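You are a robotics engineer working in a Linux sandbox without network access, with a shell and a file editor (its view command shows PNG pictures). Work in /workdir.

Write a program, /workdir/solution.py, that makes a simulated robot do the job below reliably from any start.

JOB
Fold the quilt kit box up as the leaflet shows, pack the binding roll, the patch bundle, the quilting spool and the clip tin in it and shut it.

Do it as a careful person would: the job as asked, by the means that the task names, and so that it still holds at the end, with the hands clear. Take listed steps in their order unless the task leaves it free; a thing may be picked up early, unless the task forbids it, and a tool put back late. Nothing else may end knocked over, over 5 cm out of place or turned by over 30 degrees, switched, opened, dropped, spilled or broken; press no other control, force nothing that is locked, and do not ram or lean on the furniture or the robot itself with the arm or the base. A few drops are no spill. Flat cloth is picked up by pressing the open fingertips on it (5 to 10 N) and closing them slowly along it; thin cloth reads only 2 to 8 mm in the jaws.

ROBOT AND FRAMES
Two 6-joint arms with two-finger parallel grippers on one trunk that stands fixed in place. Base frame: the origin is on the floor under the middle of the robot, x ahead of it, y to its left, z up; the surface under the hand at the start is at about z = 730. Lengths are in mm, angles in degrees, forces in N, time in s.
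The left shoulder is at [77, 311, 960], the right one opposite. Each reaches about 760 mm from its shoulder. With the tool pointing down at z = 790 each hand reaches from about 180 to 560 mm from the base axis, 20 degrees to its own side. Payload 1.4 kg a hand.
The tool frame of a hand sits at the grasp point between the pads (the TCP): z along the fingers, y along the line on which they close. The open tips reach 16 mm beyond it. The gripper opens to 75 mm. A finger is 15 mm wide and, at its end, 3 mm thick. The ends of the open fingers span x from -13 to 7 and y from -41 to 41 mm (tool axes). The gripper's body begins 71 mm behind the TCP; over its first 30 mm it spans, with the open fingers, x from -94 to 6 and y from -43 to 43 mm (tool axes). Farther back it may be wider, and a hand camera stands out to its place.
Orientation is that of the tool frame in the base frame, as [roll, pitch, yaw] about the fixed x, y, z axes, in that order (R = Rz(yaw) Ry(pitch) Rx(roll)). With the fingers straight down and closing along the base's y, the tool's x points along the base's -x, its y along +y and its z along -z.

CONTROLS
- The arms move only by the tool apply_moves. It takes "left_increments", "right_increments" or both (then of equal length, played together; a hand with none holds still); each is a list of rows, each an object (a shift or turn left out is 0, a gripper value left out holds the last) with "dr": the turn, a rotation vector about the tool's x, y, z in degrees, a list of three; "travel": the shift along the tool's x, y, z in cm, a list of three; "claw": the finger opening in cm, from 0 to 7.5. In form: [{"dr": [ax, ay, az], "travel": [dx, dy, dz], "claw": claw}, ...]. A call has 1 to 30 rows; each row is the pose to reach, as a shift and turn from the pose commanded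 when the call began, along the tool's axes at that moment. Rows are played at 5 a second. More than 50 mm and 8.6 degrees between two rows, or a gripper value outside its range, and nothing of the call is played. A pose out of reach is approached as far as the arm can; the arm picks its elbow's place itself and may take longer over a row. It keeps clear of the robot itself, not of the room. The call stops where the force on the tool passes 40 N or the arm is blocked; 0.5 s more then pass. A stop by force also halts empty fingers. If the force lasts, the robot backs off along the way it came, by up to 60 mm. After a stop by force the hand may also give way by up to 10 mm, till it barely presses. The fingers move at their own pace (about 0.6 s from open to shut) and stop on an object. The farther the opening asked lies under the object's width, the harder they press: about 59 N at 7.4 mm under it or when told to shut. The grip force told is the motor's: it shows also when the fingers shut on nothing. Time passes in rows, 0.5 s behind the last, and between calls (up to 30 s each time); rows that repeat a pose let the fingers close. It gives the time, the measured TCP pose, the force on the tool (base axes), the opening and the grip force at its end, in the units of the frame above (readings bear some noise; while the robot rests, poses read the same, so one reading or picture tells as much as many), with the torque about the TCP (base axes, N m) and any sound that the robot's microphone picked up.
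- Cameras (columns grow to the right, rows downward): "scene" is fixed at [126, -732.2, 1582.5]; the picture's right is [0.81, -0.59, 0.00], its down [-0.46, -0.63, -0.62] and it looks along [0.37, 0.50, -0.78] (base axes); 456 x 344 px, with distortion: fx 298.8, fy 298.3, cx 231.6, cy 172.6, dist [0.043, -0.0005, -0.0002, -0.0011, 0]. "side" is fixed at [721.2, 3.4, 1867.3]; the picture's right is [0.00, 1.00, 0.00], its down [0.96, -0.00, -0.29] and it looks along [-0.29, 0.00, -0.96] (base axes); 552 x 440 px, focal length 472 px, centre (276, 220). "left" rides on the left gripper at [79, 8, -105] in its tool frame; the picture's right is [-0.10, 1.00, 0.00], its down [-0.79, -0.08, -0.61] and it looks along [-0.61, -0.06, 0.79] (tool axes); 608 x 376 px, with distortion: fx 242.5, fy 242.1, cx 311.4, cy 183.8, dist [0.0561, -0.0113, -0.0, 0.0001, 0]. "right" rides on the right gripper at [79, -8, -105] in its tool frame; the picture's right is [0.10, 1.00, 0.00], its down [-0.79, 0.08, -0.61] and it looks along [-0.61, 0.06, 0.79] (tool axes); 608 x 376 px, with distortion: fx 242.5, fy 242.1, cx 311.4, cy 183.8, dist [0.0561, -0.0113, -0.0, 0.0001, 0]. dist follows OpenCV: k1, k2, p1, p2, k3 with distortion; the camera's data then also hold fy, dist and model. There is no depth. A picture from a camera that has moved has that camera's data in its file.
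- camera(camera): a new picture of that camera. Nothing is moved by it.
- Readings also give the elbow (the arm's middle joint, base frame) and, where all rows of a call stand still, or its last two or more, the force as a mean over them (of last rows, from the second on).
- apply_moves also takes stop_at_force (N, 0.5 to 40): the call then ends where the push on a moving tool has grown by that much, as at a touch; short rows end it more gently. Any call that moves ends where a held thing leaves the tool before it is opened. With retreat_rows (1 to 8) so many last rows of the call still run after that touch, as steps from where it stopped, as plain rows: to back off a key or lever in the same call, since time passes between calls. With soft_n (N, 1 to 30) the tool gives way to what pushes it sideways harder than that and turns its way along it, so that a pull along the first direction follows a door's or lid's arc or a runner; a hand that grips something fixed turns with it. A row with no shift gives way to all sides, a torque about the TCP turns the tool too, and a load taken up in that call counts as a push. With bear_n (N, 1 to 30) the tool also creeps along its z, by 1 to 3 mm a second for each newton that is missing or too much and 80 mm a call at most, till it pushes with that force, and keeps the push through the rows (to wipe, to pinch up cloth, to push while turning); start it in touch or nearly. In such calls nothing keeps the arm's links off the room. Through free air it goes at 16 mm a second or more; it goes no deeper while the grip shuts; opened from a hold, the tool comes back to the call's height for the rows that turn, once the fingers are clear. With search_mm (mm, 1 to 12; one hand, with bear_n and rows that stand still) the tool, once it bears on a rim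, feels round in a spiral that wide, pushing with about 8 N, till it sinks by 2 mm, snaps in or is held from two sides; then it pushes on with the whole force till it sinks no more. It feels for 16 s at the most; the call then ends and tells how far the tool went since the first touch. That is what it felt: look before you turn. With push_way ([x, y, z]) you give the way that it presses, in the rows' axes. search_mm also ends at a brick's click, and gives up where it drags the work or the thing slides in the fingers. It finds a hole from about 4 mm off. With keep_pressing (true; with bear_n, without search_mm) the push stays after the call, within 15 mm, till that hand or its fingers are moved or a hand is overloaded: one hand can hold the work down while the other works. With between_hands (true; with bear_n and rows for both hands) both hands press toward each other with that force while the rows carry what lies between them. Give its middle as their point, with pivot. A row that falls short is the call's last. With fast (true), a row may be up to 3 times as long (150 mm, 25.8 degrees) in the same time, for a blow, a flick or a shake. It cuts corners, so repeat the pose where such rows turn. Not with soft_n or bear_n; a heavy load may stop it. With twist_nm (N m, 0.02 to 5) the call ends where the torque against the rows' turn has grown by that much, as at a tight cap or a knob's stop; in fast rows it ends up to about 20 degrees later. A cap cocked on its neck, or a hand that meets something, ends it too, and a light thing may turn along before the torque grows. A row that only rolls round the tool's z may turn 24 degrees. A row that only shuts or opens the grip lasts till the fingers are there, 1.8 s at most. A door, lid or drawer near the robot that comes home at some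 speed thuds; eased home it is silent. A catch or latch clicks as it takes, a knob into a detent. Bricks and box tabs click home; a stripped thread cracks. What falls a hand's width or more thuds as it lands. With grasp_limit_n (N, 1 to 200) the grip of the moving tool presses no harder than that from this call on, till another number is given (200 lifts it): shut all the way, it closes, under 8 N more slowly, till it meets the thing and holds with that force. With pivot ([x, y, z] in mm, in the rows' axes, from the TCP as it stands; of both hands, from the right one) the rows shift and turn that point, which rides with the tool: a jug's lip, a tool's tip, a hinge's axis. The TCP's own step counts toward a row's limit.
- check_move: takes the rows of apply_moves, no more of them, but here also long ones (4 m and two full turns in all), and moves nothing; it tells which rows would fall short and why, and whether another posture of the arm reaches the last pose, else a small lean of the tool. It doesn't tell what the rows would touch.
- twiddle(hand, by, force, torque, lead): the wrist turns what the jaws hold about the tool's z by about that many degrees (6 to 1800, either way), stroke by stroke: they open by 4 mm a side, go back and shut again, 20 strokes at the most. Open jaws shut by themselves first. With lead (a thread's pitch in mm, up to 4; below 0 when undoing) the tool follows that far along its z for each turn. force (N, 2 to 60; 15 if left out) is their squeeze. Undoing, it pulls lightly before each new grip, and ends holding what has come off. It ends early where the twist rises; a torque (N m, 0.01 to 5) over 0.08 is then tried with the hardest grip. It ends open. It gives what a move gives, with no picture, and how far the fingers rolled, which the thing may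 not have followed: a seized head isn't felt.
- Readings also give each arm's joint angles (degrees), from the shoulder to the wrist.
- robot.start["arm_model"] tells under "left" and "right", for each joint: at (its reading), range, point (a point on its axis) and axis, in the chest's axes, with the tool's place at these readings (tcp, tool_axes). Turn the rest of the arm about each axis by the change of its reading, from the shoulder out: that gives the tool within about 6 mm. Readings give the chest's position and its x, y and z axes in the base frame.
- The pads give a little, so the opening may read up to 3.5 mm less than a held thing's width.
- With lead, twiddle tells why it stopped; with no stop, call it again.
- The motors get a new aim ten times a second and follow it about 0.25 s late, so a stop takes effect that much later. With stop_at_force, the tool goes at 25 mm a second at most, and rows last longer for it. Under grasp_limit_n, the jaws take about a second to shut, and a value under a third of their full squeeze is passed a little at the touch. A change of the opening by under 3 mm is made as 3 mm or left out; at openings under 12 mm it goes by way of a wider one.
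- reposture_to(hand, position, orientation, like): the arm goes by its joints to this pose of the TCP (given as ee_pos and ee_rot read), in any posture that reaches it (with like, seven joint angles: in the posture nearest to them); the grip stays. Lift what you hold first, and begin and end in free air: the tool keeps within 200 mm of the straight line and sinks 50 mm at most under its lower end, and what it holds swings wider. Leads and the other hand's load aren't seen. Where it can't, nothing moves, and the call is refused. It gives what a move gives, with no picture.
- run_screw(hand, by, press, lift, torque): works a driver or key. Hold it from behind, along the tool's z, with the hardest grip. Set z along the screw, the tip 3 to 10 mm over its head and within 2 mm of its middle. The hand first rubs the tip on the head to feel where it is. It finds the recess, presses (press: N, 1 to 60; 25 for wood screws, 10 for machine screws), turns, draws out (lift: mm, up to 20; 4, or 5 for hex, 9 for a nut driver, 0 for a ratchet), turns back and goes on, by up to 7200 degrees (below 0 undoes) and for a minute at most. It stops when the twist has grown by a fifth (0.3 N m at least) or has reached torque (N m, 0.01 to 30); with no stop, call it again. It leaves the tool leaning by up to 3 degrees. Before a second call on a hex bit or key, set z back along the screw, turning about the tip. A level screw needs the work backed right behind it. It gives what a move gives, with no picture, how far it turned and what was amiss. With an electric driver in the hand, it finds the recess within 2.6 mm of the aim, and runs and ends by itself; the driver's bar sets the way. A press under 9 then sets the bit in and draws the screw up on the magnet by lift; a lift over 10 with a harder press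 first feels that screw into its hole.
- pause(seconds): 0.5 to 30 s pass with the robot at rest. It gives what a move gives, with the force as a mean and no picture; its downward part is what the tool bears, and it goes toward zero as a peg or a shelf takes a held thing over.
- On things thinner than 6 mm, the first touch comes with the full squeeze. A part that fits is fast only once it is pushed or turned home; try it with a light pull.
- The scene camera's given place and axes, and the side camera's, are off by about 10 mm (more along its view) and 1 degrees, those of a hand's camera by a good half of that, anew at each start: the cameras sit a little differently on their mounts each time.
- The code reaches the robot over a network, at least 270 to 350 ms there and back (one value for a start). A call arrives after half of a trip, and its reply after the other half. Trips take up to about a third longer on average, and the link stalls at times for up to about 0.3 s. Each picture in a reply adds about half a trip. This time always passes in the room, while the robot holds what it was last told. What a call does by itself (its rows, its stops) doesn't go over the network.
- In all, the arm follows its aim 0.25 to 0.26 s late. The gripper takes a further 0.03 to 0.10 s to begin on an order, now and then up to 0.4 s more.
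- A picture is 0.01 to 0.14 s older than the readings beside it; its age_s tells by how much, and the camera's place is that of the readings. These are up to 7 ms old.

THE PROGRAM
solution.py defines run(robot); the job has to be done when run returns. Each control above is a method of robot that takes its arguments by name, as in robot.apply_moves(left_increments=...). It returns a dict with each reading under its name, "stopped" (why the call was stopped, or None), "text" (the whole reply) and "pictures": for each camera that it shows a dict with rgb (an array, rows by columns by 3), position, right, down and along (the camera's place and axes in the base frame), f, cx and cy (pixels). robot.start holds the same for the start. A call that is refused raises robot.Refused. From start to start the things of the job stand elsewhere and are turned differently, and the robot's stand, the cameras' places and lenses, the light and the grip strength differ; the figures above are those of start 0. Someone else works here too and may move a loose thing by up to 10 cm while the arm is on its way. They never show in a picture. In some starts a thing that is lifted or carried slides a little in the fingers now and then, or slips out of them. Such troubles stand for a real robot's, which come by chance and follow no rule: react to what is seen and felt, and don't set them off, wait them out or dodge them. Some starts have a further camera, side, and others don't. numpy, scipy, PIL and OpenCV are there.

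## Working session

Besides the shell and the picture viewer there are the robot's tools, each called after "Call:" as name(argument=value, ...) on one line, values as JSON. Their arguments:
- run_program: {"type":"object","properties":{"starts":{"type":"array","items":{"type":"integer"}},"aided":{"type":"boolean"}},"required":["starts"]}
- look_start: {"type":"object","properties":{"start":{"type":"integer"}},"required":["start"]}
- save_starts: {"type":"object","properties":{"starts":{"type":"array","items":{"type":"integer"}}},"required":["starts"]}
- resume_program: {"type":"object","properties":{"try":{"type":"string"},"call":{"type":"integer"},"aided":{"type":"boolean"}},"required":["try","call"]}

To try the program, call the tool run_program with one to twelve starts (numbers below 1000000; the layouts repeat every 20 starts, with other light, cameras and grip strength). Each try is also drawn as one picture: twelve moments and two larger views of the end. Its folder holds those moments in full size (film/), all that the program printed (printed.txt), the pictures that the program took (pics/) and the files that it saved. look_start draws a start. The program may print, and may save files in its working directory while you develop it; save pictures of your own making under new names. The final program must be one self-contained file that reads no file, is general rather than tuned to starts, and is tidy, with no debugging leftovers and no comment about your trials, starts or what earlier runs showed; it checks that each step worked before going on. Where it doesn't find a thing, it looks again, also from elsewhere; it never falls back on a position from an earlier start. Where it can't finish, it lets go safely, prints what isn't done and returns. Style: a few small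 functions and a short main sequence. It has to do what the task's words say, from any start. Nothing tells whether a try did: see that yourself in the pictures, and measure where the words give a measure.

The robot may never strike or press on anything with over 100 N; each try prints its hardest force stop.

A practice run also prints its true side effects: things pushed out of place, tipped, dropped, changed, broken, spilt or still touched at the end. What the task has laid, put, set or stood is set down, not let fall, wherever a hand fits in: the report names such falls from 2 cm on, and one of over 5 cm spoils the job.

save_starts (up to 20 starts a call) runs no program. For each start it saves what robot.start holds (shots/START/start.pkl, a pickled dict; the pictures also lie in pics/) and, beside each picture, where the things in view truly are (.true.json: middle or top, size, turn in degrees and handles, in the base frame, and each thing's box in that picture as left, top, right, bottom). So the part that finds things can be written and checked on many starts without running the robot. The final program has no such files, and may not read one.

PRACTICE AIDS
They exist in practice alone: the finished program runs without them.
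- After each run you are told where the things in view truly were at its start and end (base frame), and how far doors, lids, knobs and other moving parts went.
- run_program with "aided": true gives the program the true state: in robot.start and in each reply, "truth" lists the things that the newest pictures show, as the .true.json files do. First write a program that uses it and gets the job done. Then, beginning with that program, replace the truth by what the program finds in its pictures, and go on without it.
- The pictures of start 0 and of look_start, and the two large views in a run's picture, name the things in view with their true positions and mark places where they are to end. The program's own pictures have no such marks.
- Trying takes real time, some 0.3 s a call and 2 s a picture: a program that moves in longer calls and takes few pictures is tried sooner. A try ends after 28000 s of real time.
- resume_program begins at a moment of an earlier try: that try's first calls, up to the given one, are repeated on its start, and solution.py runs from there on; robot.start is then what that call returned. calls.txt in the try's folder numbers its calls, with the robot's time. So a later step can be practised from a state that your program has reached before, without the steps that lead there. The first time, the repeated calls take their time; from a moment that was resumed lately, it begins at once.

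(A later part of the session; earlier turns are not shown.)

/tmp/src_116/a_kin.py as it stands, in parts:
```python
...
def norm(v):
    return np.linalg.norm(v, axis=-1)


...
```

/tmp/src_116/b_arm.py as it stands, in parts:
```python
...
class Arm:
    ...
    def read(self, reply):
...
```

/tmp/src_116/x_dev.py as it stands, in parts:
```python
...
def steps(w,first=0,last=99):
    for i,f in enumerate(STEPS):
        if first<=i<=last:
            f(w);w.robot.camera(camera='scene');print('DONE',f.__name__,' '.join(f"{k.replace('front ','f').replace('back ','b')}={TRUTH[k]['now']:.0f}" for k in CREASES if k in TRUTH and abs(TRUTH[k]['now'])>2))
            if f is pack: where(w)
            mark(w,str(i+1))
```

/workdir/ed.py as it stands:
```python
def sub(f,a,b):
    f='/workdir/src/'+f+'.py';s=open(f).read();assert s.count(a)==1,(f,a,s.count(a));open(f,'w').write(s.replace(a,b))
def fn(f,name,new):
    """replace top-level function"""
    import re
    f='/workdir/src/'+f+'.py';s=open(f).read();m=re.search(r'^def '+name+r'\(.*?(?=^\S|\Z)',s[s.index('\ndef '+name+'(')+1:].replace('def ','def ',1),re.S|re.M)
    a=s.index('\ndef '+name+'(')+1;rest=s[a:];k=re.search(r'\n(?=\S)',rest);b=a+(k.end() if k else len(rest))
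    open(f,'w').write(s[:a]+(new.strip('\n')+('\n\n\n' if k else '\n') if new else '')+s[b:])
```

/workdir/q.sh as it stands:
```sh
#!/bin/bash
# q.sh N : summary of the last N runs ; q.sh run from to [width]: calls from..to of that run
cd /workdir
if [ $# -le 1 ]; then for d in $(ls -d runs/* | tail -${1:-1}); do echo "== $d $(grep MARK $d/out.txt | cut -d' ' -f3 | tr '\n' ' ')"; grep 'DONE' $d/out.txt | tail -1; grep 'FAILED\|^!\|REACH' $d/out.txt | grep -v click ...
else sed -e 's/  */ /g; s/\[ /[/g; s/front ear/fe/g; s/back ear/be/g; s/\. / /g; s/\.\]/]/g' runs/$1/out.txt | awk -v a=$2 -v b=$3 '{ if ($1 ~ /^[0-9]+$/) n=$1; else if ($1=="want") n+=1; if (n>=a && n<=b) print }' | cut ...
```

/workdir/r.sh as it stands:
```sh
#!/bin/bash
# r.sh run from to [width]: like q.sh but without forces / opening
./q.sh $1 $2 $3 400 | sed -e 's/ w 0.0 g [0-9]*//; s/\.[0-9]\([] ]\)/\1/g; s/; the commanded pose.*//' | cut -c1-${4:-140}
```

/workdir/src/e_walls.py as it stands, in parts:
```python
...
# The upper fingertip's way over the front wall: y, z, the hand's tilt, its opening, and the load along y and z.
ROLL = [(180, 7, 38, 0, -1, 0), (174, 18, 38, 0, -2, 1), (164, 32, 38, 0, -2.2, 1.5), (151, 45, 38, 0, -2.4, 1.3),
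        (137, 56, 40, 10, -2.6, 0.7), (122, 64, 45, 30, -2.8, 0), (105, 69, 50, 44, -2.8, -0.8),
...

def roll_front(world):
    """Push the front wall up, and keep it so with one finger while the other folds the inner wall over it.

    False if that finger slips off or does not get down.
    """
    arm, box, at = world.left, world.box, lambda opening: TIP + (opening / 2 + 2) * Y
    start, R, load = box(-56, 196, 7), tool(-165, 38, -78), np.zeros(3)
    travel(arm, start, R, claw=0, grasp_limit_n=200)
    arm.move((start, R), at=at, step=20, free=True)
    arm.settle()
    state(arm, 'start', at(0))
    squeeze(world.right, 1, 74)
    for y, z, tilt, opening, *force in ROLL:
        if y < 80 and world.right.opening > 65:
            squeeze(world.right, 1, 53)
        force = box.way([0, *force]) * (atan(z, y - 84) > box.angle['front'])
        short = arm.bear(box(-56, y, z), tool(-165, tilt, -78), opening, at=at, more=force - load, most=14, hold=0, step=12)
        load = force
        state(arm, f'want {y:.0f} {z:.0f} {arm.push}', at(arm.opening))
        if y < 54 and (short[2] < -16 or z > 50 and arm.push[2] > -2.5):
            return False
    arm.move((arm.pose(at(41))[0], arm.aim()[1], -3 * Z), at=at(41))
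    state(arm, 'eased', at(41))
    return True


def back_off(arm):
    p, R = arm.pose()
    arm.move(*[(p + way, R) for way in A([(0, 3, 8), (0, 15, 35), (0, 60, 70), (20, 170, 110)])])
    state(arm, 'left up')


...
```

```bash
cd /workdir; ./r.sh 118_start8 0 999 150 | sed -e 's/ F \[[^]]*\]//; s/ g [0-9]*//' | cut -c1-120
```

```text
297 straddle r [43 -46 5] w 56 inner=42 side-=84 fe-=88 be-=74 side+=92 fe+=91 be+=69 d [0 7 0] 
303 start l [-56 197 5] d [0 7 0] 
305 want 180 7 [0 -1 -0] l [-56 175 11] d [0 7 0] 
306 want 174 18 [-0 -0 0] l [-53 166 23] top=2 inner=48 d [0 7 0] 
307 want 164 32 [-0 -0 1] l [-53 159 35] front=7 top=3 inner=52 d [0 7 0] 
308 want 151 45 [-0 -0 1] l [-53 153 44] front=9 inner=58 d [0 7 0] 
309 want 137 56 [-1 -1 1] l [-55 147 48] w 9 top=6 inner=66 d [0 6 0] 
310 want 122 64 [-0 -3 -0] l [-55 121 67] w 29 front=2 inner=78 d [0 6 0] 
311 want 105 69 [-0 -3 -0] l [-57 116 55] w 44 front=0 inner=70 d [-0 6 1 ] 
312 want 88 71 [-0 -5 0] l [-64 107 45 ] w 44 inner=65 d [-2 2 3] 
314 want 72 73 [0 -6 2 ] l [-70 88 46] w 44 front=13 top=3 inner=45 d [-6 -6 6] 
315 want 61 73 [1 -5 2] l [-65 59 64] w 44 front=42 top=1 inner=43 d [-8 -12 9] 
316 want 55 69 [0 -3 2] l [-62 52 63] w 44 front=47 d [-8 -12 9] 
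317 want 52 62 [1 -1 1 ] l [-61 50 58] w 44 d [-8 -12 9] 
REACH left [334 21 883 ] [39 -0 136 9 64 -120] -0.31295062648490557
318 left up l [-44 236 154] w 44 front=21 d [-8 -12 9] 
MARK over 318
scores [49 42 -37]
322 look r 43 0 [371 -237 8] moved [-9 -20 8] d [1 8 1] side-=89(84) fe-=80(87) be-=63(73) fe+=83(91) be+=62(68)
327 straddle r [45 -45 5] w 54 d [1 8 1] 
REACH left [334 21 883 ] [39 -0 136 9 64 -120] -0.3112158573128312
333 start l [-56 197 6] d [1 8 1] 
335 want 180 7 [0 -0 -0] l [-54 179 9] d [1 8 1] 
336 want 174 18 [0 -0 -1 ] l [-54 173 19] d [1 8 1] 
337 want 164 32 [-0 -0 0] l [-53 147 45] d [1 8 1] 
338 want 151 45 [-0 0 1] l [-55 147 46] front=23 d [1 8 1] 
339 want 137 56 [-0 -0 1] l [-56 140 51] w 9 front=28 inner=48 d [1 8 1] 
340 want 122 64 [-0 -0 0] l [-56 128 57] w 29 front=38 top=4 inner=57 d [1 8 1] 
341 want 105 69 [-0 -2 -0] l [-55 111 64] w 43 front=48 top=7 inner=70 d [1 8 1] 
342 want 88 71 [0 -4 -2] l [-55 90 72] w 43 front=69 inner=64 d [1 8 1] 
344 want 72 73 [0 -4 -2] l [-56 67 81] w 43 front=80 inner=61 d [1 8 1] 
345 want 61 73 [1 -5 -4] l [-57 57 78] w 43 front=88 top=5 fe-=89 d [1 8 1] 
346 want 55 69 [1 -4 -6] l [-57 53 70] w 43 front=90 top=7 inner=72 d [1 8 1] 
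347 want 52 62 [0 -1 -6] l [-57 49 57] w 43 top=12 inner=95 d [1 8 1] 
348 want 52 53 [-0 1 -4] l [-56 49 49 ] w 43 inner=110 d [1 8 1] 
349 want 53 46 [-1 2 -4] l [-56 50 45] w 41 inner=117 d [1 8 1] 
350 want 53 46 [-1 2 -3] l [-56 50 45] w 41 d [1 8 1] 
351 eased l [-56 50 45] w 41 top=9 d [1 8 1] 
357 over r [18 92 70] w 44 front=89 d [1 8 1] 
358 want 93 54 [0 0 -1] r [15 91 51] w 44 d [1 8 1] 
359 want 92 42 [0 0 -4] r [18 90 47] w 41 d [1 7 1] 
360 want 90 37 [0 1 -5] r [17 91 42] w 41 top=12 inner=120 d [1 7 1] 
361 left up l [-12 231 146] w 41 front=90 d [1 7 1] 
MARK over 361
362 want 86 24 [0 1 -6] r [16 87 27] w 33 inner=126 side-=86 d [1 8 0] 
363 want 86 22 [0 1 -6] r [17 86 26] w 27 top=18 d [1 6 0] 
! 364 right ['stopped in row 1 (right hand): the held thing left the tool
365 want 86 22 [0 1 -6] r [17 86 24] w 18 top=35 d [1 6 0] 
! 366 right ['stopped in row 1 (right hand): the held thing left the tool
367 want 86 22 [0 1 -5] r [17 86 23] w 13 top=46 inner=124 side-=87 d [1 6 0] 
368 shut r [17 81 22] w 9 top=53 d [1 5 0] 
! refused it found no way there; nothing moved
376 hold l [-39 62 55] top=59 inner=121 d [1 6 0] 
377 hold l [-43 63 50 ] d [1 6 0] 
381 press 8 r [18 81 21] w 9 top=72 inner=109 d [1 6 0] 
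! 383 right ['heard: click, click']
385 press 8 r [18 81 21] w 9 top=82 inner=98 d [1 6 0] 
394 hold r [-0 79 54] top=80 d [1 6 0] 
395 hold r [-2 78 51] top=88 inner=92 side-=89 d [1 6 0] 
396 ridge r [-2 78 51] d [1 6 0] 
400 look r 166 0 [373 -234 7] moved [1 2 -0] d [-0 2 0] be-=63(73) be+=63(68)
DONE fold_front front=89 top=88 inner=91 side-=89 fear-=90 bear-=73 side+=91 fear+=90 bear+=68
MARK 3 401
```

```bash
cd /workdir
cat > t.py <<'E'
from ed import *
s=open('src/e_walls.py').read();a=s.index('ROLL = [');b=s.index('\n\n\ndef roll_front')
s=s[:a]+'''ROLL = [(180, 7, 38, 0, -0.5, 0), (172, 18, 38, 0, -1, 0.3), (161, 24, 38, 0, -1.6, 0.5), (150, 30, 38, 0, -2.4, 0.9),
        (141, 42, 38, 0, -3, 1.3), (131, 54, 41, 15, -3.4, 0.8), (118, 63, 45, 35, -3.4, 0), (103, 68, 50, 44, -3.2, -0.8),
        (88, 70, 52, 44, -3.2, -1.2), (72, 72, 52, 44, -3.2, -1.2), (61, 73, 52, 44, -4, -1.7), (55, 69, 47, 44, -3.5, -4),
        (52, 62, 41, 44, -2.5, -6), (52, 53, 37, 43, -2, -6.5), (53, 46, 35, 41, -2, -6.5), (53, 46, 35, 41, -2, -6.5)]'''+s[b:]
open('src/e_walls.py','w').write(s)
sub('e_walls',"if y < 54 and (short[2] < -16 or z > 50 and arm.push[2] > -2.5):","if norm(short) > 26 or y < 53 and arm.push[2] > -2:")
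sub('e_walls',"(20, 170, 110)","(40, 170, 110)")
E
python3 t.py; ./mk.sh <<'E'
def main(w): steps(w)
E
```

```text
(no output)
```

Call:
run_program(starts=[8,11,6,7,9,12,14,19], aided=true)

```text
start 8: the program ran to its end; ended at 1579 s after 793 calls; force stops 0; side effects: none; picture: runs/119_start8/film.png
truly, at the start (base frame, mm): quilt kit box middle [470.0, -60.0, 731.0], turned 167.0 degrees; binding roll middle [412.0, 268.0, 753.0], turned -42.0 degrees; quilt kit box inside top [469.0, -61.0, 733.0], turned 167.0 degrees; patch bundle middle [543.0, 318.0, 749.0], turned -38.0 degrees; quilting spool middle [484.0, 240.0, 755.0], turned -42.0 degrees; clip tin middle [476.0, 348.0, 747.0], turned -45.0 degrees; quilt kit box right side middle [354.0, -33.0, 731.0], turned to 0.0 degrees (shut 90.0, open 0.0); quilt kit box right back ear middle [330.0, -139.0, 731.0], turned to 0.0 degrees (shut 90.0, open 0.0); quilt kit box right front ear middle [379.0, 74.0, 731.0], turned to -0.0 degrees (shut 90.0, open 0.0); quilt kit box right lid wing middle [315.0, -246.0, 731.0], turned to 0.0 degrees (shut 90.0, open 0.0); parts board middle [477.0, 293.0, 734.0], turned -42.0 degrees; quilt kit box back wall middle [445.0, -166.0, 731.0], turned to -0.0 degrees (shut 90.0, open 0.0); quilt kit box front wall middle [494.0, 47.0, 731.0], turned to -0.0 degrees (shut 90.0, open 0.0); quilt kit box lid middle [422.0, -267.0, 731.0], turned to 0.0 degrees (shut 90.0, open 0.0); quilt kit box wall top middle [501.0, 75.0, 731.0], turned to -0.0 degrees (shut 90.0, open 0.0); quilt kit box inner wall middle [507.0, 102.0, 731.0], turned to -0.0 degrees (shut 90.0, open 0.0)
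truly, at the end (base frame, mm): quilt kit box middle [366.0, -110.0, 731.0], turned 179.0 degrees; binding roll middle [327.0, -146.0, 748.0], turned -77.0 degrees; quilt kit box inside top [366.0, -112.0, 733.0], turned 179.0 degrees; patch bundle middle [404.0, -83.0, 744.0], turned -92.0 degrees; quilting spool middle [399.0, -147.0, 750.0], turned -95.0 degrees; clip tin middle [330.0, -82.0, 742.0], turned 178.0 degrees; quilt kit box lid middle [365.0, -117.0, 780.0], turned to 93.3 degrees (shut 90.0, open 0.0); quilt kit box back wall middle [364.0, -195.0, 757.0], turned to 87.5 degrees (shut 90.0, open 0.0); quilt kit box right back ear middle [298.0, -189.0, 756.0], turned to 89.7 degrees (shut 90.0, open 0.0); quilt kit box left back ear middle [429.0, -193.0, 757.0], turned to 89.6 degrees (shut 90.0, open 0.0); quilt kit box right lid wing middle [276.0, -112.0, 761.0], turned to 89.5 degrees (shut 90.0, open 0.0); quilt kit box left lid wing middle [455.0, -117.0, 761.0], turned to 89.5 degrees (shut 90.0, open 0.0); quilt kit box right side middle [272.0, -108.0, 757.0], turned to 90.1 degrees (shut 90.0, open 0.0); quilt kit box left side middle [459.0, -113.0, 757.0], turned to 89.6 degrees (shut 90.0, open 0.0); quilt kit box wall top middle [368.0, -29.0, 782.0], turned to 83.7 degrees (shut 90.0, open 0.0); quilt kit box lid flap middle [368.0, -38.0, 759.0], turned to 86.4 degrees (shut 90.0, open 0.0)
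truly, parts that move: quilt kit box right side turns from 90 (shut) to 0 (open) degrees: 0 at the start, 0 to 149.7 on the way, 90.1 at the end; quilt kit box right back ear turns from 90 (shut) to 0 (open) degrees: 0 at the start, -35.3 to 170.7 on the way, 89.7 at the end; quilt kit box right front ear turns from 90 (shut) to 0 (open) degrees: -0 at the start, -34.8 to 169.1 on the way, 89.6 at the end; quilt kit box right lid wing turns from 90 (shut) to 0 (open) degrees: 0 at the start, 0 to 151 on the way, 89.5 at the end; quilt kit box back wall turns from 90 (shut) to 0 (open) degrees: -0 at the start, -0.1 to 90.5 on the way, 87.5 at the end; quilt kit box front wall turns from 90 (shut) to 0 (open) degrees: -0 at the start, -0.1 to 90.6 on the way, 89.5 at the end; quilt kit box lid turns from 90 (shut) to 0 (open) degrees: 0 at the start, -0.5 to 93.3 on the way, 93.3 at the end; quilt kit box wall top turns from 90 (shut) to 0 (open) degrees: -0 at the start, -0.3 to 89.7 on the way, 83.7 at the end

start 11: the program ran to its end; ended at 213 s after 107 calls; force stops 0; side effects: none; picture: runs/119_start11/film.png
truly, at the start (base frame, mm): quilt kit box middle [354.0, -296.0, 731.0], turned -174.0 degrees; binding roll middle [389.0, 32.0, 753.0], turned 100.0 degrees; quilt kit box inside top [354.0, -298.0, 733.0], turned -174.0 degrees; patch bundle middle [256.0, 74.0, 749.0], turned 104.0 degrees; quilting spool middle [350.0, 99.0, 755.0], turned 100.0 degrees; clip tin middle [290.0, 9.0, 747.0], turned 97.0 degrees; parts board middle [323.0, 53.0, 734.0], turned 100.0 degrees; quilt kit box front wall middle [342.0, -187.0, 731.0], turned to -0.0 degrees (shut 90.0, open 0.0); quilt kit box wall top middle [340.0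, -159.0, 731.0], turned to -0.0 degrees (shut 90.0, open 0.0); quilt kit box inner wall middle [337.0, -131.0, 731.0], turned to -0.0 degrees (shut 90.0, open 0.0); quilt kit box right front ear middle [224.0, -198.0, 731.0], turned to -0.0 degrees (shut 90.0, open 0.0); quilt kit box left front ear middle [460.0, -174.0, 731.0], turned to -0.0 degrees (shut 90.0, open 0.0); quilt kit box right side middle [235.0, -308.0, 731.0], turned to 0.0 degrees (shut 90.0, open 0.0); quilt kit box left side middle [472.0, -284.0, 731.0], turned to 0.0 degrees (shut 90.0, open 0.0); quilt kit box back wall middle [365.0, -405.0, 731.0], turned to -0.0 degrees (shut 90.0, open 0.0); quilt kit box right back ear middle [247.0, -416.0, 731.0], turned to 0.0 degrees (shut 90.0, open 0.0)
truly, at the end (base frame, mm): quilt kit box middle [361.0, -286.0, 732.0], turned 179.0 degrees; binding roll middle [389.0, 32.0, 753.0], turned 100.0 degrees; quilt kit box inside top [360.0, -287.0, 733.0], turned 179.0 degrees; patch bundle middle [256.0, 74.0, 749.0], turned 104.0 degrees; quilting spool middle [350.0, 99.0, 755.0], turned 100.0 degrees; clip tin middle [290.0, 9.0, 747.0], turned 97.0 degrees; quilt kit box right front ear middle [259.0, -176.0, 756.0], turned to -19.4 degrees (shut 90.0, open 0.0); quilt kit box right side middle [267.0, -284.0, 757.0], turned to 89.9 degrees (shut 90.0, open 0.0); quilt kit box front wall middle [362.0, -176.0, 732.0], turned to 0.1 degrees (shut 90.0, open 0.0); quilt kit box wall top middle [363.0, -148.0, 732.0], turned to -0.0 degrees (shut 90.0, open 0.0); quilt kit box inner wall middle [363.0, -120.0, 732.0], turned to -0.0 degrees (shut 90.0, open 0.0); quilt kit box right back ear middle [256.0, -391.0, 756.0], turned to -19.7 degrees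 (shut 90.0, open 0.0); quilt kit box left front ear middle [481.0, -178.0, 732.0], turned to 0.0 degrees (shut 90.0, open 0.0); quilt kit box left side middle [479.0, -288.0, 732.0], turned to 0.3 degrees (shut 90.0, open 0.0); quilt kit box back wall middle [359.0, -395.0, 732.0], turned to 0.0 degrees (shut 90.0, open 0.0); quilt kit box left back ear middle [477.0, -397.0, 732.0], turned to 0.6 degrees (shut 90.0, open 0.0)
truly, parts that move: quilt kit box front wall turns from 90 (shut) to 0 (open) degrees: -0 at the start, -0 to 0.1 on the way, 0.1 at the end; quilt kit box wall top turns from 90 (shut) to 0 (open) degrees: -0 at the start, -0 to -0 on the way, -0 at the end; quilt kit box inner wall turns from 90 (shut) to 0 (open) degrees: -0 at the start, -0 to -0 on the way, -0 at the end; quilt kit box right front ear turns from 90 (shut) to 0 (open) degrees: -0 at the start, -37.4 to -0 on the way, -19.4 at the end; quilt kit box left front ear turns from 90 (shut) to 0 (open) degrees: -0 at the start, -0 to -0 on the way, 0 at the end; quilt kit box right side turns from 90 (shut) to 0 (open) degrees: 0 at the start, 0 to 150.3 on the way, 89.9 at the end; quilt kit box left side turns from 90 (shut) to 0 (open) degrees: 0 at the start, 0 to 0.3 on the way, 0.3 at the end; quilt kit box back wall turns from 90 (shut) to 0 (open) degrees: -0 at the start, -0 to 0.6 on the way, 0 at the end
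FAILED the box is not to be seen

start 6: the program ran to its end; ended at 782 s after 406 calls; force stops 0; side effects: none; picture: runs/119_start6/film.png
truly, at the start (base frame, mm): quilt kit box middle [449.0, -127.0, 731.0], turned 148.0 degrees; binding roll middle [439.0, 269.0, 753.0], turned 160.0 degrees; quilt kit box inside top [448.0, -129.0, 733.0], turned 148.0 degrees; patch bundle middle [336.0, 175.0, 749.0], turned 164.0 degrees; quilting spool middle [362.0, 269.0, 755.0], turned 160.0 degrees; clip tin middle [409.0, 171.0, 747.0], turned 157.0 degrees; parts board middle [387.0, 222.0, 734.0], turned 160.0 degrees; quilt kit box right side middle [348.0, -64.0, 731.0], turned to 0.0 degrees (shut 90.0, open 0.0); quilt kit box right back ear middle [291.0, -156.0, 731.0], turned to 0.0 degrees (shut 90.0, open 0.0); quilt kit box right front ear middle [407.0, 29.0, 731.0], turned to -0.0 degrees (shut 90.0, open 0.0); quilt kit box right lid wing middle [241.0, -252.0, 731.0], turned to 0.0 degrees (shut 90.0, open 0.0); quilt kit box back wall middle [390.0, -220.0, 731.0], turned to -0.0 degrees (shut 90.0, open 0.0); quilt kit box front wall middle [507.0, -35.0, 731.0], turned to -0.0 degrees (shut 90.0, open 0.0); quilt kit box wall top middle [522.0, -11.0, 731.0], turned to -0.0 degrees (shut 90.0, open 0.0); quilt kit box lid middle [335.0, -308.0, 731.0], turned to 0.0 degrees (shut 90.0, open 0.0); quilt kit box inner wall middle [537.0, 13.0, 731.0], turned to -0.0 degrees (shut 90.0, open 0.0)
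truly, at the end (base frame, mm): quilt kit box middle [406.0, -228.0, 732.0], turned -179.0 degrees; binding roll middle [439.0, 269.0, 753.0], turned 160.0 degrees; quilt kit box inside top [406.0, -230.0, 733.0], turned -179.0 degrees; patch bundle middle [336.0, 175.0, 749.0], turned 164.0 degrees; quilting spool middle [362.0, 269.0, 755.0], turned 160.0 degrees; clip tin middle [409.0, 171.0, 747.0], turned 157.0 degrees; quilt kit box inner wall middle [404.0, -77.0, 755.0], turned to 64.7 degrees (shut 90.0, open 0.0); quilt kit box wall top middle [404.0, -90.0, 733.0], turned to -0.5 degrees (shut 90.0, open 0.0); quilt kit box right side middle [308.0, -230.0, 756.0], turned to 80.0 degrees (shut 90.0, open 0.0); quilt kit box left side middle [499.0, -226.0, 757.0], turned to 91.6 degrees (shut 90.0, open 0.0); quilt kit box right front ear middle [335.0, -140.0, 761.0], turned to 73.2 degrees (shut 90.0, open 0.0); quilt kit box right back ear middle [336.0, -320.0, 761.0], turned to 68.9 degrees (shut 90.0, open 0.0); quilt kit box left front ear middle [468.0, -146.0, 756.0], turned to 89.2 degrees (shut 90.0, open 0.0); quilt kit box left back ear middle [475.0, -318.0, 756.0], turned to 67.5 degrees (shut 90.0, open 0.0); quilt kit box front wall middle [404.0, -119.0, 732.0], turned to 1.2 degrees (shut 90.0, open 0.0); quilt kit box back wall middle [408.0, -337.0, 732.0], turned to 0.0 degrees (shut 90.0, open 0.0)
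truly, parts that move: quilt kit box right side turns from 90 (shut) to 0 (open) degrees: 0 at the start, 0 to 148.8 on the way, 80 at the end; quilt kit box right back ear turns from 90 (shut) to 0 (open) degrees: 0 at the start, -31.3 to 135.8 on the way, 68.9 at the end; quilt kit box right front ear turns from 90 (shut) to 0 (open) degrees: -0 at the start, -30.8 to 165.5 on the way, 73.2 at the end; quilt kit box right lid wing turns from 90 (shut) to 0 (open) degrees: 0 at the start, 0 to 0.1 on the way, 0.1 at the end; quilt kit box back wall turns from 90 (shut) to 0 (open) degrees: -0 at the start, -0 to 0.6 on the way, 0 at the end; quilt kit box front wall turns from 90 (shut) to 0 (open) degrees: -0 at the start, -0.2 to 16.9 on the way, 1.2 at the end; quilt kit box wall top turns from 90 (shut) to 0 (open) degrees: -0 at the start, -0.5 to 12.7 on the way, -0.5 at the end; quilt kit box lid turns from 90 (shut) to 0 (open) degrees: 0 at the start, -0.1 to 0 on the way, -0 at the end
FAILED the front wall does not lock

start 7: the program ran to its end; ended at 1546 s after 770 calls; force stops 0; side effects: none; picture: runs/119_start7/film.png
truly, at the start (base frame, mm): quilt kit box middle [414.0, -75.0, 731.0], turned -169.0 degrees; binding roll middle [575.0, 288.0, 753.0], turned 117.0 degrees; quilt kit box inside top [414.0, -77.0, 733.0], turned -169.0 degrees; patch bundle middle [435.0, 288.0, 749.0], turned 121.0 degrees; quilting spool middle [518.0, 339.0, 755.0], turned 117.0 degrees; clip tin middle [487.0, 236.0, 747.0], turned 114.0 degrees; quilt kit box right side middle [298.0, -98.0, 731.0], turned to 0.0 degrees (shut 90.0, open 0.0); quilt kit box right front ear middle [276.0, 10.0, 731.0], turned to -0.0 degrees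 (shut 90.0, open 0.0); quilt kit box front wall middle [393.0, 32.0, 731.0], turned to -0.0 degrees (shut 90.0, open 0.0); quilt kit box right back ear middle [319.0, -205.0, 731.0], turned to 0.0 degrees (shut 90.0, open 0.0); quilt kit box wall top middle [387.0, 60.0, 731.0], turned to -0.0 degrees (shut 90.0, open 0.0); quilt kit box back wall middle [435.0, -182.0, 731.0], turned to -0.0 degrees (shut 90.0, open 0.0); quilt kit box inner wall middle [382.0, 87.0, 731.0], turned to -0.0 degrees (shut 90.0, open 0.0); quilt kit box left side middle [530.0, -52.0, 731.0], turned to 0.0 degrees (shut 90.0, open 0.0); quilt kit box left front ear middle [509.0, 56.0, 731.0], turned to -0.0 degrees (shut 90.0, open 0.0); quilt kit box right lid wing middle [350.0, -309.0, 731.0], turned to 0.0 degrees (shut 90.0, open 0.0)
truly, at the end (base frame, mm): quilt kit box middle [362.0, -117.0, 731.0], turned 179.0 degrees; binding roll middle [323.0, -153.0, 748.0], turned 81.0 degrees; quilt kit box inside top [362.0, -118.0, 733.0], turned 179.0 degrees; patch bundle middle [399.0, -92.0, 744.0], turned 87.0 degrees; quilting spool middle [394.0, -152.0, 750.0], turned 87.0 degrees; clip tin middle [329.0, -87.0, 742.0], turned -2.0 degrees; quilt kit box lid middle [362.0, -124.0, 780.0], turned to 93.3 degrees (shut 90.0, open 0.0); quilt kit box back wall middle [360.0, -202.0, 757.0], turned to 87.5 degrees (shut 90.0, open 0.0); quilt kit box left back ear middle [425.0, -199.0, 756.0], turned to 89.5 degrees (shut 90.0, open 0.0); quilt kit box right back ear middle [294.0, -196.0, 756.0], turned to 89.5 degrees (shut 90.0, open 0.0); quilt kit box left lid wing middle [451.0, -123.0, 761.0], turned to 89.7 degrees (shut 90.0, open 0.0); quilt kit box right lid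 wing middle [273.0, -118.0, 761.0], turned to 89.5 degrees (shut 90.0, open 0.0); quilt kit box left side middle [455.0, -119.0, 757.0], turned to 91.0 degrees (shut 90.0, open 0.0); quilt kit box right side middle [269.0, -114.0, 757.0], turned to 90.3 degrees (shut 90.0, open 0.0); quilt kit box wall top middle [364.0, -36.0, 782.0], turned to 82.6 degrees (shut 90.0, open 0.0); quilt kit box lid flap middle [364.0, -44.0, 759.0], turned to 86.5 degrees (shut 90.0, open 0.0)
truly, parts that move: quilt kit box right side turns from 90 (shut) to 0 (open) degrees: 0 at the start, 0 to 149.7 on the way, 90.3 at the end; quilt kit box right front ear turns from 90 (shut) to 0 (open) degrees: -0 at the start, -35 to 170.8 on the way, 89.6 at the end; quilt kit box front wall turns from 90 (shut) to 0 (open) degrees: -0 at the start, -0.1 to 90.6 on the way, 89.5 at the end; quilt kit box right back ear turns from 90 (shut) to 0 (open) degrees: 0 at the start, -35.5 to 161.6 on the way, 89.5 at the end; quilt kit box wall top turns from 90 (shut) to 0 (open) degrees: -0 at the start, -0.3 to 90 on the way, 82.6 at the end; quilt kit box back wall turns from 90 (shut) to 0 (open) degrees: -0 at the start, -2.5 to 90.5 on the way, 87.5 at the end; quilt kit box inner wall turns from 90 (shut) to 0 (open) degrees: -0 at the start, -0 to 130.8 on the way, 96.5 at the end; quilt kit box left side turns from 90 (shut) to 0 (open) degrees: 0 at the start, 0 to 151.5 on the way, 91 at the end

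start 9: the program ran to its end; ended at 1511 s after 744 calls; force stops 0; side effects: none; picture: runs/119_start9/film.png
truly, at the start (base frame, mm): quilt kit box middle [476.0, -263.0, 731.0], turned -172.0 degrees; binding roll middle [383.0, 93.0, 753.0], turned -38.0 degrees; quilt kit box inside top [476.0, -265.0, 733.0], turned -172.0 degrees; patch bundle middle [510.0, 150.0, 749.0], turned -34.0 degrees; quilting spool middle [456.0, 69.0, 755.0], turned -38.0 degrees; clip tin middle [441.0, 177.0, 747.0], turned -41.0 degrees; quilt kit box right front ear middle [343.0, -171.0, 731.0], turned to -0.0 degrees (shut 90.0, open 0.0); quilt kit box wall top middle [456.0, -127.0, 731.0], turned to -0.0 degrees (shut 90.0, open 0.0); quilt kit box front wall middle [460.0, -155.0, 731.0], turned to -0.0 degrees (shut 90.0, open 0.0); quilt kit box inner wall middle [452.0, -99.0, 731.0], turned to -0.0 degrees (shut 90.0, open 0.0); quilt kit box right side middle [358.0, -280.0, 731.0], turned to 0.0 degrees (shut 90.0, open 0.0); parts board middle [446.0, 122.0, 734.0], turned -38.0 degrees; quilt kit box left front ear middle [578.0, -137.0, 731.0], turned to -0.0 degrees (shut 90.0, open 0.0); quilt kit box right back ear middle [374.0, -387.0, 731.0], turned to 0.0 degrees (shut 90.0, open 0.0); quilt kit box left side middle [593.0, -246.0, 731.0], turned to 0.0 degrees (shut 90.0, open 0.0); quilt kit box back wall middle [491.0, -371.0, 731.0], turned to -0.0 degrees (shut 90.0, open 0.0)
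truly, at the end (base frame, mm): quilt kit box middle [369.0, -116.0, 731.0], turned 178.0 degrees; binding roll middle [328.0, -148.0, 748.0], turned -77.0 degrees; quilt kit box inside top [369.0, -118.0, 733.0], turned 178.0 degrees; patch bundle middle [406.0, -91.0, 744.0], turned -93.0 degrees; quilting spool middle [405.0, -150.0, 750.0], turned -72.0 degrees; clip tin middle [335.0, -86.0, 742.0], turned 178.0 degrees; quilt kit box lid middle [369.0, -123.0, 781.0], turned to 93.0 degrees (shut 90.0, open 0.0); quilt kit box back wall middle [366.0, -201.0, 757.0], turned to 87.5 degrees (shut 90.0, open 0.0); quilt kit box left back ear middle [431.0, -199.0, 756.0], turned to 90.1 degrees (shut 90.0, open 0.0); quilt kit box right back ear middle [301.0, -194.0, 756.0], turned to 90.0 degrees (shut 90.0, open 0.0); quilt kit box left lid wing middle [458.0, -123.0, 761.0], turned to 89.4 degrees (shut 90.0, open 0.0); quilt kit box right lid wing middle [280.0, -117.0, 761.0], turned to 89.6 degrees (shut 90.0, open 0.0); quilt kit box left side middle [462.0, -119.0, 757.0], turned to 91.2 degrees (shut 90.0, open 0.0); quilt kit box right side middle [276.0, -112.0, 757.0], turned to 90.5 degrees (shut 90.0, open 0.0); quilt kit box wall top middle [372.0, -35.0, 782.0], turned to 83.3 degrees (shut 90.0, open 0.0); quilt kit box lid flap middle [372.0, -43.0, 759.0], turned to 86.7 degrees (shut 90.0, open 0.0)
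truly, parts that move: quilt kit box right front ear turns from 90 (shut) to 0 (open) degrees: -0 at the start, -37.2 to 167.8 on the way, 89.6 at the end; quilt kit box wall top turns from 90 (shut) to 0 (open) degrees: -0 at the start, -0.2 to 89.9 on the way, 83.3 at the end; quilt kit box front wall turns from 90 (shut) to 0 (open) degrees: -0 at the start, -0.2 to 90.6 on the way, 89.5 at the end; quilt kit box inner wall turns from 90 (shut) to 0 (open) degrees: -0 at the start, -0 to 129 on the way, 95.9 at the end; quilt kit box right side turns from 90 (shut) to 0 (open) degrees: 0 at the start, 0 to 150.2 on the way, 90.5 at the end; quilt kit box left front ear turns from 90 (shut) to 0 (open) degrees: -0 at the start, -43 to 172 on the way, 89.6 at the end; quilt kit box right back ear turns from 90 (shut) to 0 (open) degrees: 0 at the start, -37.6 to 172 on the way, 90 at the end; quilt kit box left side turns from 90 (shut) to 0 (open) degrees: 0 at the start, 0 to 151.7 on the way, 91.2 at the end

start 12: the program ran to its end; ended at 1483 s after 740 calls; force stops 0; side effects: none; picture: runs/119_start12/film.png
truly, at the start (base frame, mm): quilt kit box middle [396.0, -286.0, 731.0], turned -174.0 degrees; binding roll middle [380.0, 186.0, 753.0], turned -142.0 degrees; quilt kit box inside top [397.0, -288.0, 733.0], turned -174.0 degrees; patch bundle middle [406.0, 49.0, 749.0], turned -138.0 degrees; quilting spool middle [340.0, 121.0, 755.0], turned -142.0 degrees; clip tin middle [447.0, 109.0, 747.0], turned -145.0 degrees; parts board middle [393.0, 118.0, 734.0], turned -142.0 degrees; quilt kit box right front ear middle [267.0, -189.0, 731.0], turned to -0.0 degrees (shut 90.0, open 0.0); quilt kit box inner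 wall middle [379.0, -121.0, 731.0], turned to -0.0 degrees (shut 90.0, open 0.0); quilt kit box wall top middle [382.0, -149.0, 731.0], turned to -0.0 degrees (shut 90.0, open 0.0); quilt kit box front wall middle [385.0, -177.0, 731.0], turned to -0.0 degrees (shut 90.0, open 0.0); quilt kit box right side middle [278.0, -298.0, 731.0], turned to 0.0 degrees (shut 90.0, open 0.0); quilt kit box left front ear middle [503.0, -164.0, 731.0], turned to -0.0 degrees (shut 90.0, open 0.0); quilt kit box left side middle [514.0, -274.0, 731.0], turned to 0.0 degrees (shut 90.0, open 0.0); quilt kit box right back ear middle [290.0, -406.0, 731.0], turned to 0.0 degrees (shut 90.0, open 0.0); quilt kit box back wall middle [408.0, -395.0, 731.0], turned to -0.0 degrees (shut 90.0, open 0.0)
truly, at the end (base frame, mm): quilt kit box middle [360.0, -116.0, 731.0], turned 178.0 degrees; binding roll middle [322.0, -149.0, 748.0], turned 179.0 degrees; quilt kit box inside top [360.0, -117.0, 733.0], turned 178.0 degrees; patch bundle middle [402.0, -84.0, 744.0], turned 89.0 degrees; quilting spool middle [396.0, -149.0, 750.0], turned -180.0 degrees; clip tin middle [321.0, -87.0, 742.0], turned 177.0 degrees; quilt kit box lid middle [359.0, -123.0, 780.0], turned to 93.6 degrees (shut 90.0, open 0.0); quilt kit box back wall middle [356.0, -201.0, 757.0], turned to 87.5 degrees (shut 90.0, open 0.0); quilt kit box left back ear middle [422.0, -199.0, 756.0], turned to 89.5 degrees (shut 90.0, open 0.0); quilt kit box right back ear middle [291.0, -194.0, 756.0], turned to 89.6 degrees (shut 90.0, open 0.0); quilt kit box left lid wing middle [449.0, -123.0, 760.0], turned to 89.7 degrees (shut 90.0, open 0.0); quilt kit box right lid wing middle [270.0, -116.0, 760.0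], turned to 89.1 degrees (shut 90.0, open 0.0); quilt kit box left side middle [453.0, -119.0, 757.0], turned to 90.3 degrees (shut 90.0, open 0.0); quilt kit box right side middle [266.0, -112.0, 757.0], turned to 90.4 degrees (shut 90.0, open 0.0); quilt kit box wall top middle [363.0, -35.0, 782.0], turned to 82.9 degrees (shut 90.0, open 0.0); quilt kit box lid flap middle [362.0, -43.0, 758.0], turned to 86.2 degrees (shut 90.0, open 0.0)
truly, parts that move: quilt kit box right front ear turns from 90 (shut) to 0 (open) degrees: -0 at the start, -34.6 to 166.9 on the way, 89.6 at the end; quilt kit box inner wall turns from 90 (shut) to 0 (open) degrees: -0 at the start, -0 to 131.4 on the way, 96.3 at the end; quilt kit box wall top turns from 90 (shut) to 0 (open) degrees: -0 at the start, -0.2 to 89.9 on the way, 82.9 at the end; quilt kit box front wall turns from 90 (shut) to 0 (open) degrees: -0 at the start, -0.2 to 90.6 on the way, 89.5 at the end; quilt kit box right side turns from 90 (shut) to 0 (open) degrees: 0 at the start, 0 to 149.6 on the way, 90.4 at the end; quilt kit box left front ear turns from 90 (shut) to 0 (open) degrees: -0 at the start, -43.1 to 171.3 on the way, 89.6 at the end; quilt kit box left side turns from 90 (shut) to 0 (open) degrees: 0 at the start, 0 to 151.7 on the way, 90.3 at the end; quilt kit box right back ear turns from 90 (shut) to 0 (open) degrees: 0 at the start, -35.1 to 170.8 on the way, 89.6 at the end

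start 14: the program ran to its end; ended at 784 s after 394 calls; force stops 0; side effects: none; picture: runs/119_start14/film.png
truly, at the start (base frame, mm): quilt kit box middle [467.0, -165.0, 731.0], turned 171.0 degrees; binding roll middle [611.0, 184.0, 753.0], turned 73.0 degrees; quilt kit box inside top [467.0, -167.0, 733.0], turned 171.0 degrees; patch bundle middle [511.0, 281.0, 749.0], turned 77.0 degrees; quilting spool middle [606.0, 261.0, 755.0], turned 73.0 degrees; clip tin middle [512.0, 208.0, 747.0], turned 70.0 degrees; quilt kit box right side middle [350.0, -147.0, 731.0], turned to 0.0 degrees (shut 90.0, open 0.0); quilt kit box right front ear middle [367.0, -39.0, 731.0], turned to -0.0 degrees (shut 90.0, open 0.0); quilt kit box right back ear middle [333.0, -255.0, 731.0], turned to 0.0 degrees (shut 90.0, open 0.0); quilt kit box front wall middle [484.0, -57.0, 731.0], turned to -0.0 degrees (shut 90.0, open 0.0); quilt kit box wall top middle [488.0, -29.0, 731.0], turned to -0.0 degrees (shut 90.0, open 0.0); quilt kit box back wall middle [450.0, -273.0, 731.0], turned to -0.0 degrees (shut 90.0, open 0.0); quilt kit box inner wall middle [493.0, -2.0, 731.0], turned to -0.0 degrees (shut 90.0, open 0.0); quilt kit box right lid wing middle [327.0, -363.0, 731.0], turned to 0.0 degrees (shut 90.0, open 0.0); quilt kit box left side middle [584.0, -184.0, 731.0], turned to 0.0 degrees (shut 90.0, open 0.0); quilt kit box lid middle [434.0, -376.0, 731.0], turned to 0.0 degrees (shut 90.0, open 0.0)
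truly, at the end (base frame, mm): quilt kit box middle [375.0, -214.0, 732.0], turned -177.0 degrees; binding roll middle [611.0, 184.0, 753.0], turned 73.0 degrees; quilt kit box inside top [375.0, -215.0, 733.0], turned -177.0 degrees; patch bundle middle [511.0, 281.0, 749.0], turned 77.0 degrees; quilting spool middle [606.0, 261.0, 755.0], turned 73.0 degrees; clip tin middle [512.0, 208.0, 747.0], turned 70.0 degrees; quilt kit box inner wall middle [368.0, -60.0, 760.0], turned to 47.5 degrees (shut 90.0, open 0.0); quilt kit box right side middle [279.0, -218.0, 757.0], turned to 83.5 degrees (shut 90.0, open 0.0); quilt kit box left side middle [468.0, -209.0, 757.0], turned to 91.0 degrees (shut 90.0, open 0.0); quilt kit box right back ear middle [309.0, -306.0, 759.0], turned to 73.2 degrees (shut 90.0, open 0.0); quilt kit box right front ear middle [304.0, -135.0, 760.0], turned to 88.1 degrees (shut 90.0, open 0.0); quilt kit box left front ear middle [435.0, -130.0, 756.0], turned to 90.3 degrees (shut 90.0, open 0.0); quilt kit box left back ear middle [446.0, -301.0, 756.0], turned to 69.2 degrees (shut 90.0, open 0.0); quilt kit box wall top middle [368.0, -77.0, 739.0], turned to 1.3 degrees (shut 90.0, open 0.0); quilt kit box back wall middle [380.0, -323.0, 732.0], turned to 0.0 degrees (shut 90.0, open 0.0); quilt kit box front wall middle [370.0, -105.0, 735.0], turned to 7.7 degrees (shut 90.0, open 0.0)
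truly, parts that move: quilt kit box right side turns from 90 (shut) to 0 (open) degrees: 0 at the start, 0 to 149.5 on the way, 83.5 at the end; quilt kit box right front ear turns from 90 (shut) to 0 (open) degrees: -0 at the start, -34 to 171 on the way, 88.1 at the end; quilt kit box right back ear turns from 90 (shut) to 0 (open) degrees: 0 at the start, -34.5 to 143.4 on the way, 73.2 at the end; quilt kit box front wall turns from 90 (shut) to 0 (open) degrees: -0 at the start, -0.1 to 21.4 on the way, 7.7 at the end; quilt kit box wall top turns from 90 (shut) to 0 (open) degrees: -0 at the start, -0.3 to 12.6 on the way, 1.3 at the end; quilt kit box back wall turns from 90 (shut) to 0 (open) degrees: -0 at the start, -0 to 1 on the way, 0 at the end; quilt kit box inner wall turns from 90 (shut) to 0 (open) degrees: -0 at the start, -0 to 89 on the way, 47.5 at the end; quilt kit box right lid wing turns from 90 (shut) to 0 (open) degrees: 0 at the start, 0 to 0.4 on the way, 0.4 at the end
FAILED the front wall does not lock

start 19: the program ran to its end; ended at 1559 s after 810 calls; force stops 0; side effects: none; picture: runs/119_start19/film.png
truly, at the start (base frame, mm): quilt kit box middle [472.0, -255.0, 731.0], turned -169.0 degrees; binding roll middle [512.0, 194.0, 753.0], turned -118.0 degrees; quilt kit box inside top [472.0, -257.0, 733.0], turned -169.0 degrees; patch bundle middle [592.0, 80.0, 749.0], turned -114.0 degrees; quilting spool middle [503.0, 118.0, 755.0], turned -118.0 degrees; clip tin middle [605.0, 152.0, 747.0], turned -121.0 degrees; quilt kit box right front ear middle [334.0, -170.0, 731.0], turned to -0.0 degrees (shut 90.0, open 0.0); quilt kit box inner wall middle [440.0, -92.0, 731.0], turned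 to -0.0 degrees (shut 90.0, open 0.0); quilt kit box wall top middle [445.0, -120.0, 731.0], turned to -0.0 degrees (shut 90.0, open 0.0); quilt kit box right side middle [355.0, -278.0, 731.0], turned to 0.0 degrees (shut 90.0, open 0.0); quilt kit box front wall middle [450.0, -148.0, 731.0], turned to -0.0 degrees (shut 90.0, open 0.0); quilt kit box right back ear middle [376.0, -384.0, 731.0], turned to 0.0 degrees (shut 90.0, open 0.0); quilt kit box left front ear middle [567.0, -124.0, 731.0], turned to -0.0 degrees (shut 90.0, open 0.0); quilt kit box back wall middle [493.0, -362.0, 731.0], turned to -0.0 degrees (shut 90.0, open 0.0)
truly, at the end (base frame, mm): quilt kit box middle [363.0, -122.0, 731.0], turned 178.0 degrees; binding roll middle [321.0, -156.0, 748.0], turned -154.0 degrees; quilt kit box inside top [362.0, -124.0, 733.0], turned 178.0 degrees; patch bundle middle [406.0, -99.0, 744.0], turned 178.0 degrees; quilting spool middle [395.0, -153.0, 750.0], turned -130.0 degrees; clip tin middle [324.0, -100.0, 742.0], turned 177.0 degrees; quilt kit box lid middle [362.0, -129.0, 781.0], turned to 93.1 degrees (shut 90.0, open 0.0); quilt kit box back wall middle [359.0, -207.0, 757.0], turned to 87.5 degrees (shut 90.0, open 0.0); quilt kit box right back ear middle [294.0, -200.0, 757.0], turned to 89.6 degrees (shut 90.0, open 0.0); quilt kit box left back ear middle [424.0, -206.0, 756.0], turned to 89.6 degrees (shut 90.0, open 0.0); quilt kit box right lid wing middle [273.0, -123.0, 761.0], turned to 89.2 degrees (shut 90.0, open 0.0); quilt kit box left lid wing middle [451.0, -130.0, 761.0], turned to 90.1 degrees (shut 90.0, open 0.0); quilt kit box right side middle [269.0, -118.0, 757.0], turned to 89.5 degrees (shut 90.0, open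 0.0); quilt kit box left side middle [456.0, -126.0, 757.0], turned to 90.6 degrees (shut 90.0, open 0.0); quilt kit box wall top middle [366.0, -41.0, 782.0], turned to 82.6 degrees (shut 90.0, open 0.0); quilt kit box lid flap middle [366.0, -50.0, 759.0], turned to 86.6 degrees (shut 90.0, open 0.0)
truly, parts that move: quilt kit box right front ear turns from 90 (shut) to 0 (open) degrees: -0 at the start, -35.4 to 171.3 on the way, 89.6 at the end; quilt kit box inner wall turns from 90 (shut) to 0 (open) degrees: -0 at the start, -0 to 127.8 on the way, 96.5 at the end; quilt kit box wall top turns from 90 (shut) to 0 (open) degrees: -0 at the start, -0.3 to 89.4 on the way, 82.6 at the end; quilt kit box right side turns from 90 (shut) to 0 (open) degrees: 0 at the start, 0 to 149.8 on the way, 89.5 at the end; quilt kit box front wall turns from 90 (shut) to 0 (open) degrees: -0 at the start, -0.1 to 90.9 on the way, 89.5 at the end; quilt kit box right back ear turns from 90 (shut) to 0 (open) degrees: 0 at the start, -35.9 to 171.7 on the way, 89.6 at the end; quilt kit box left front ear turns from 90 (shut) to 0 (open) degrees: -0 at the start, -41.6 to 172 on the way, 89.6 at the end; quilt kit box back wall turns from 90 (shut) to 0 (open) degrees: -0 at the start, -0.5 to 90.5 on the way, 87.5 at the end
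```

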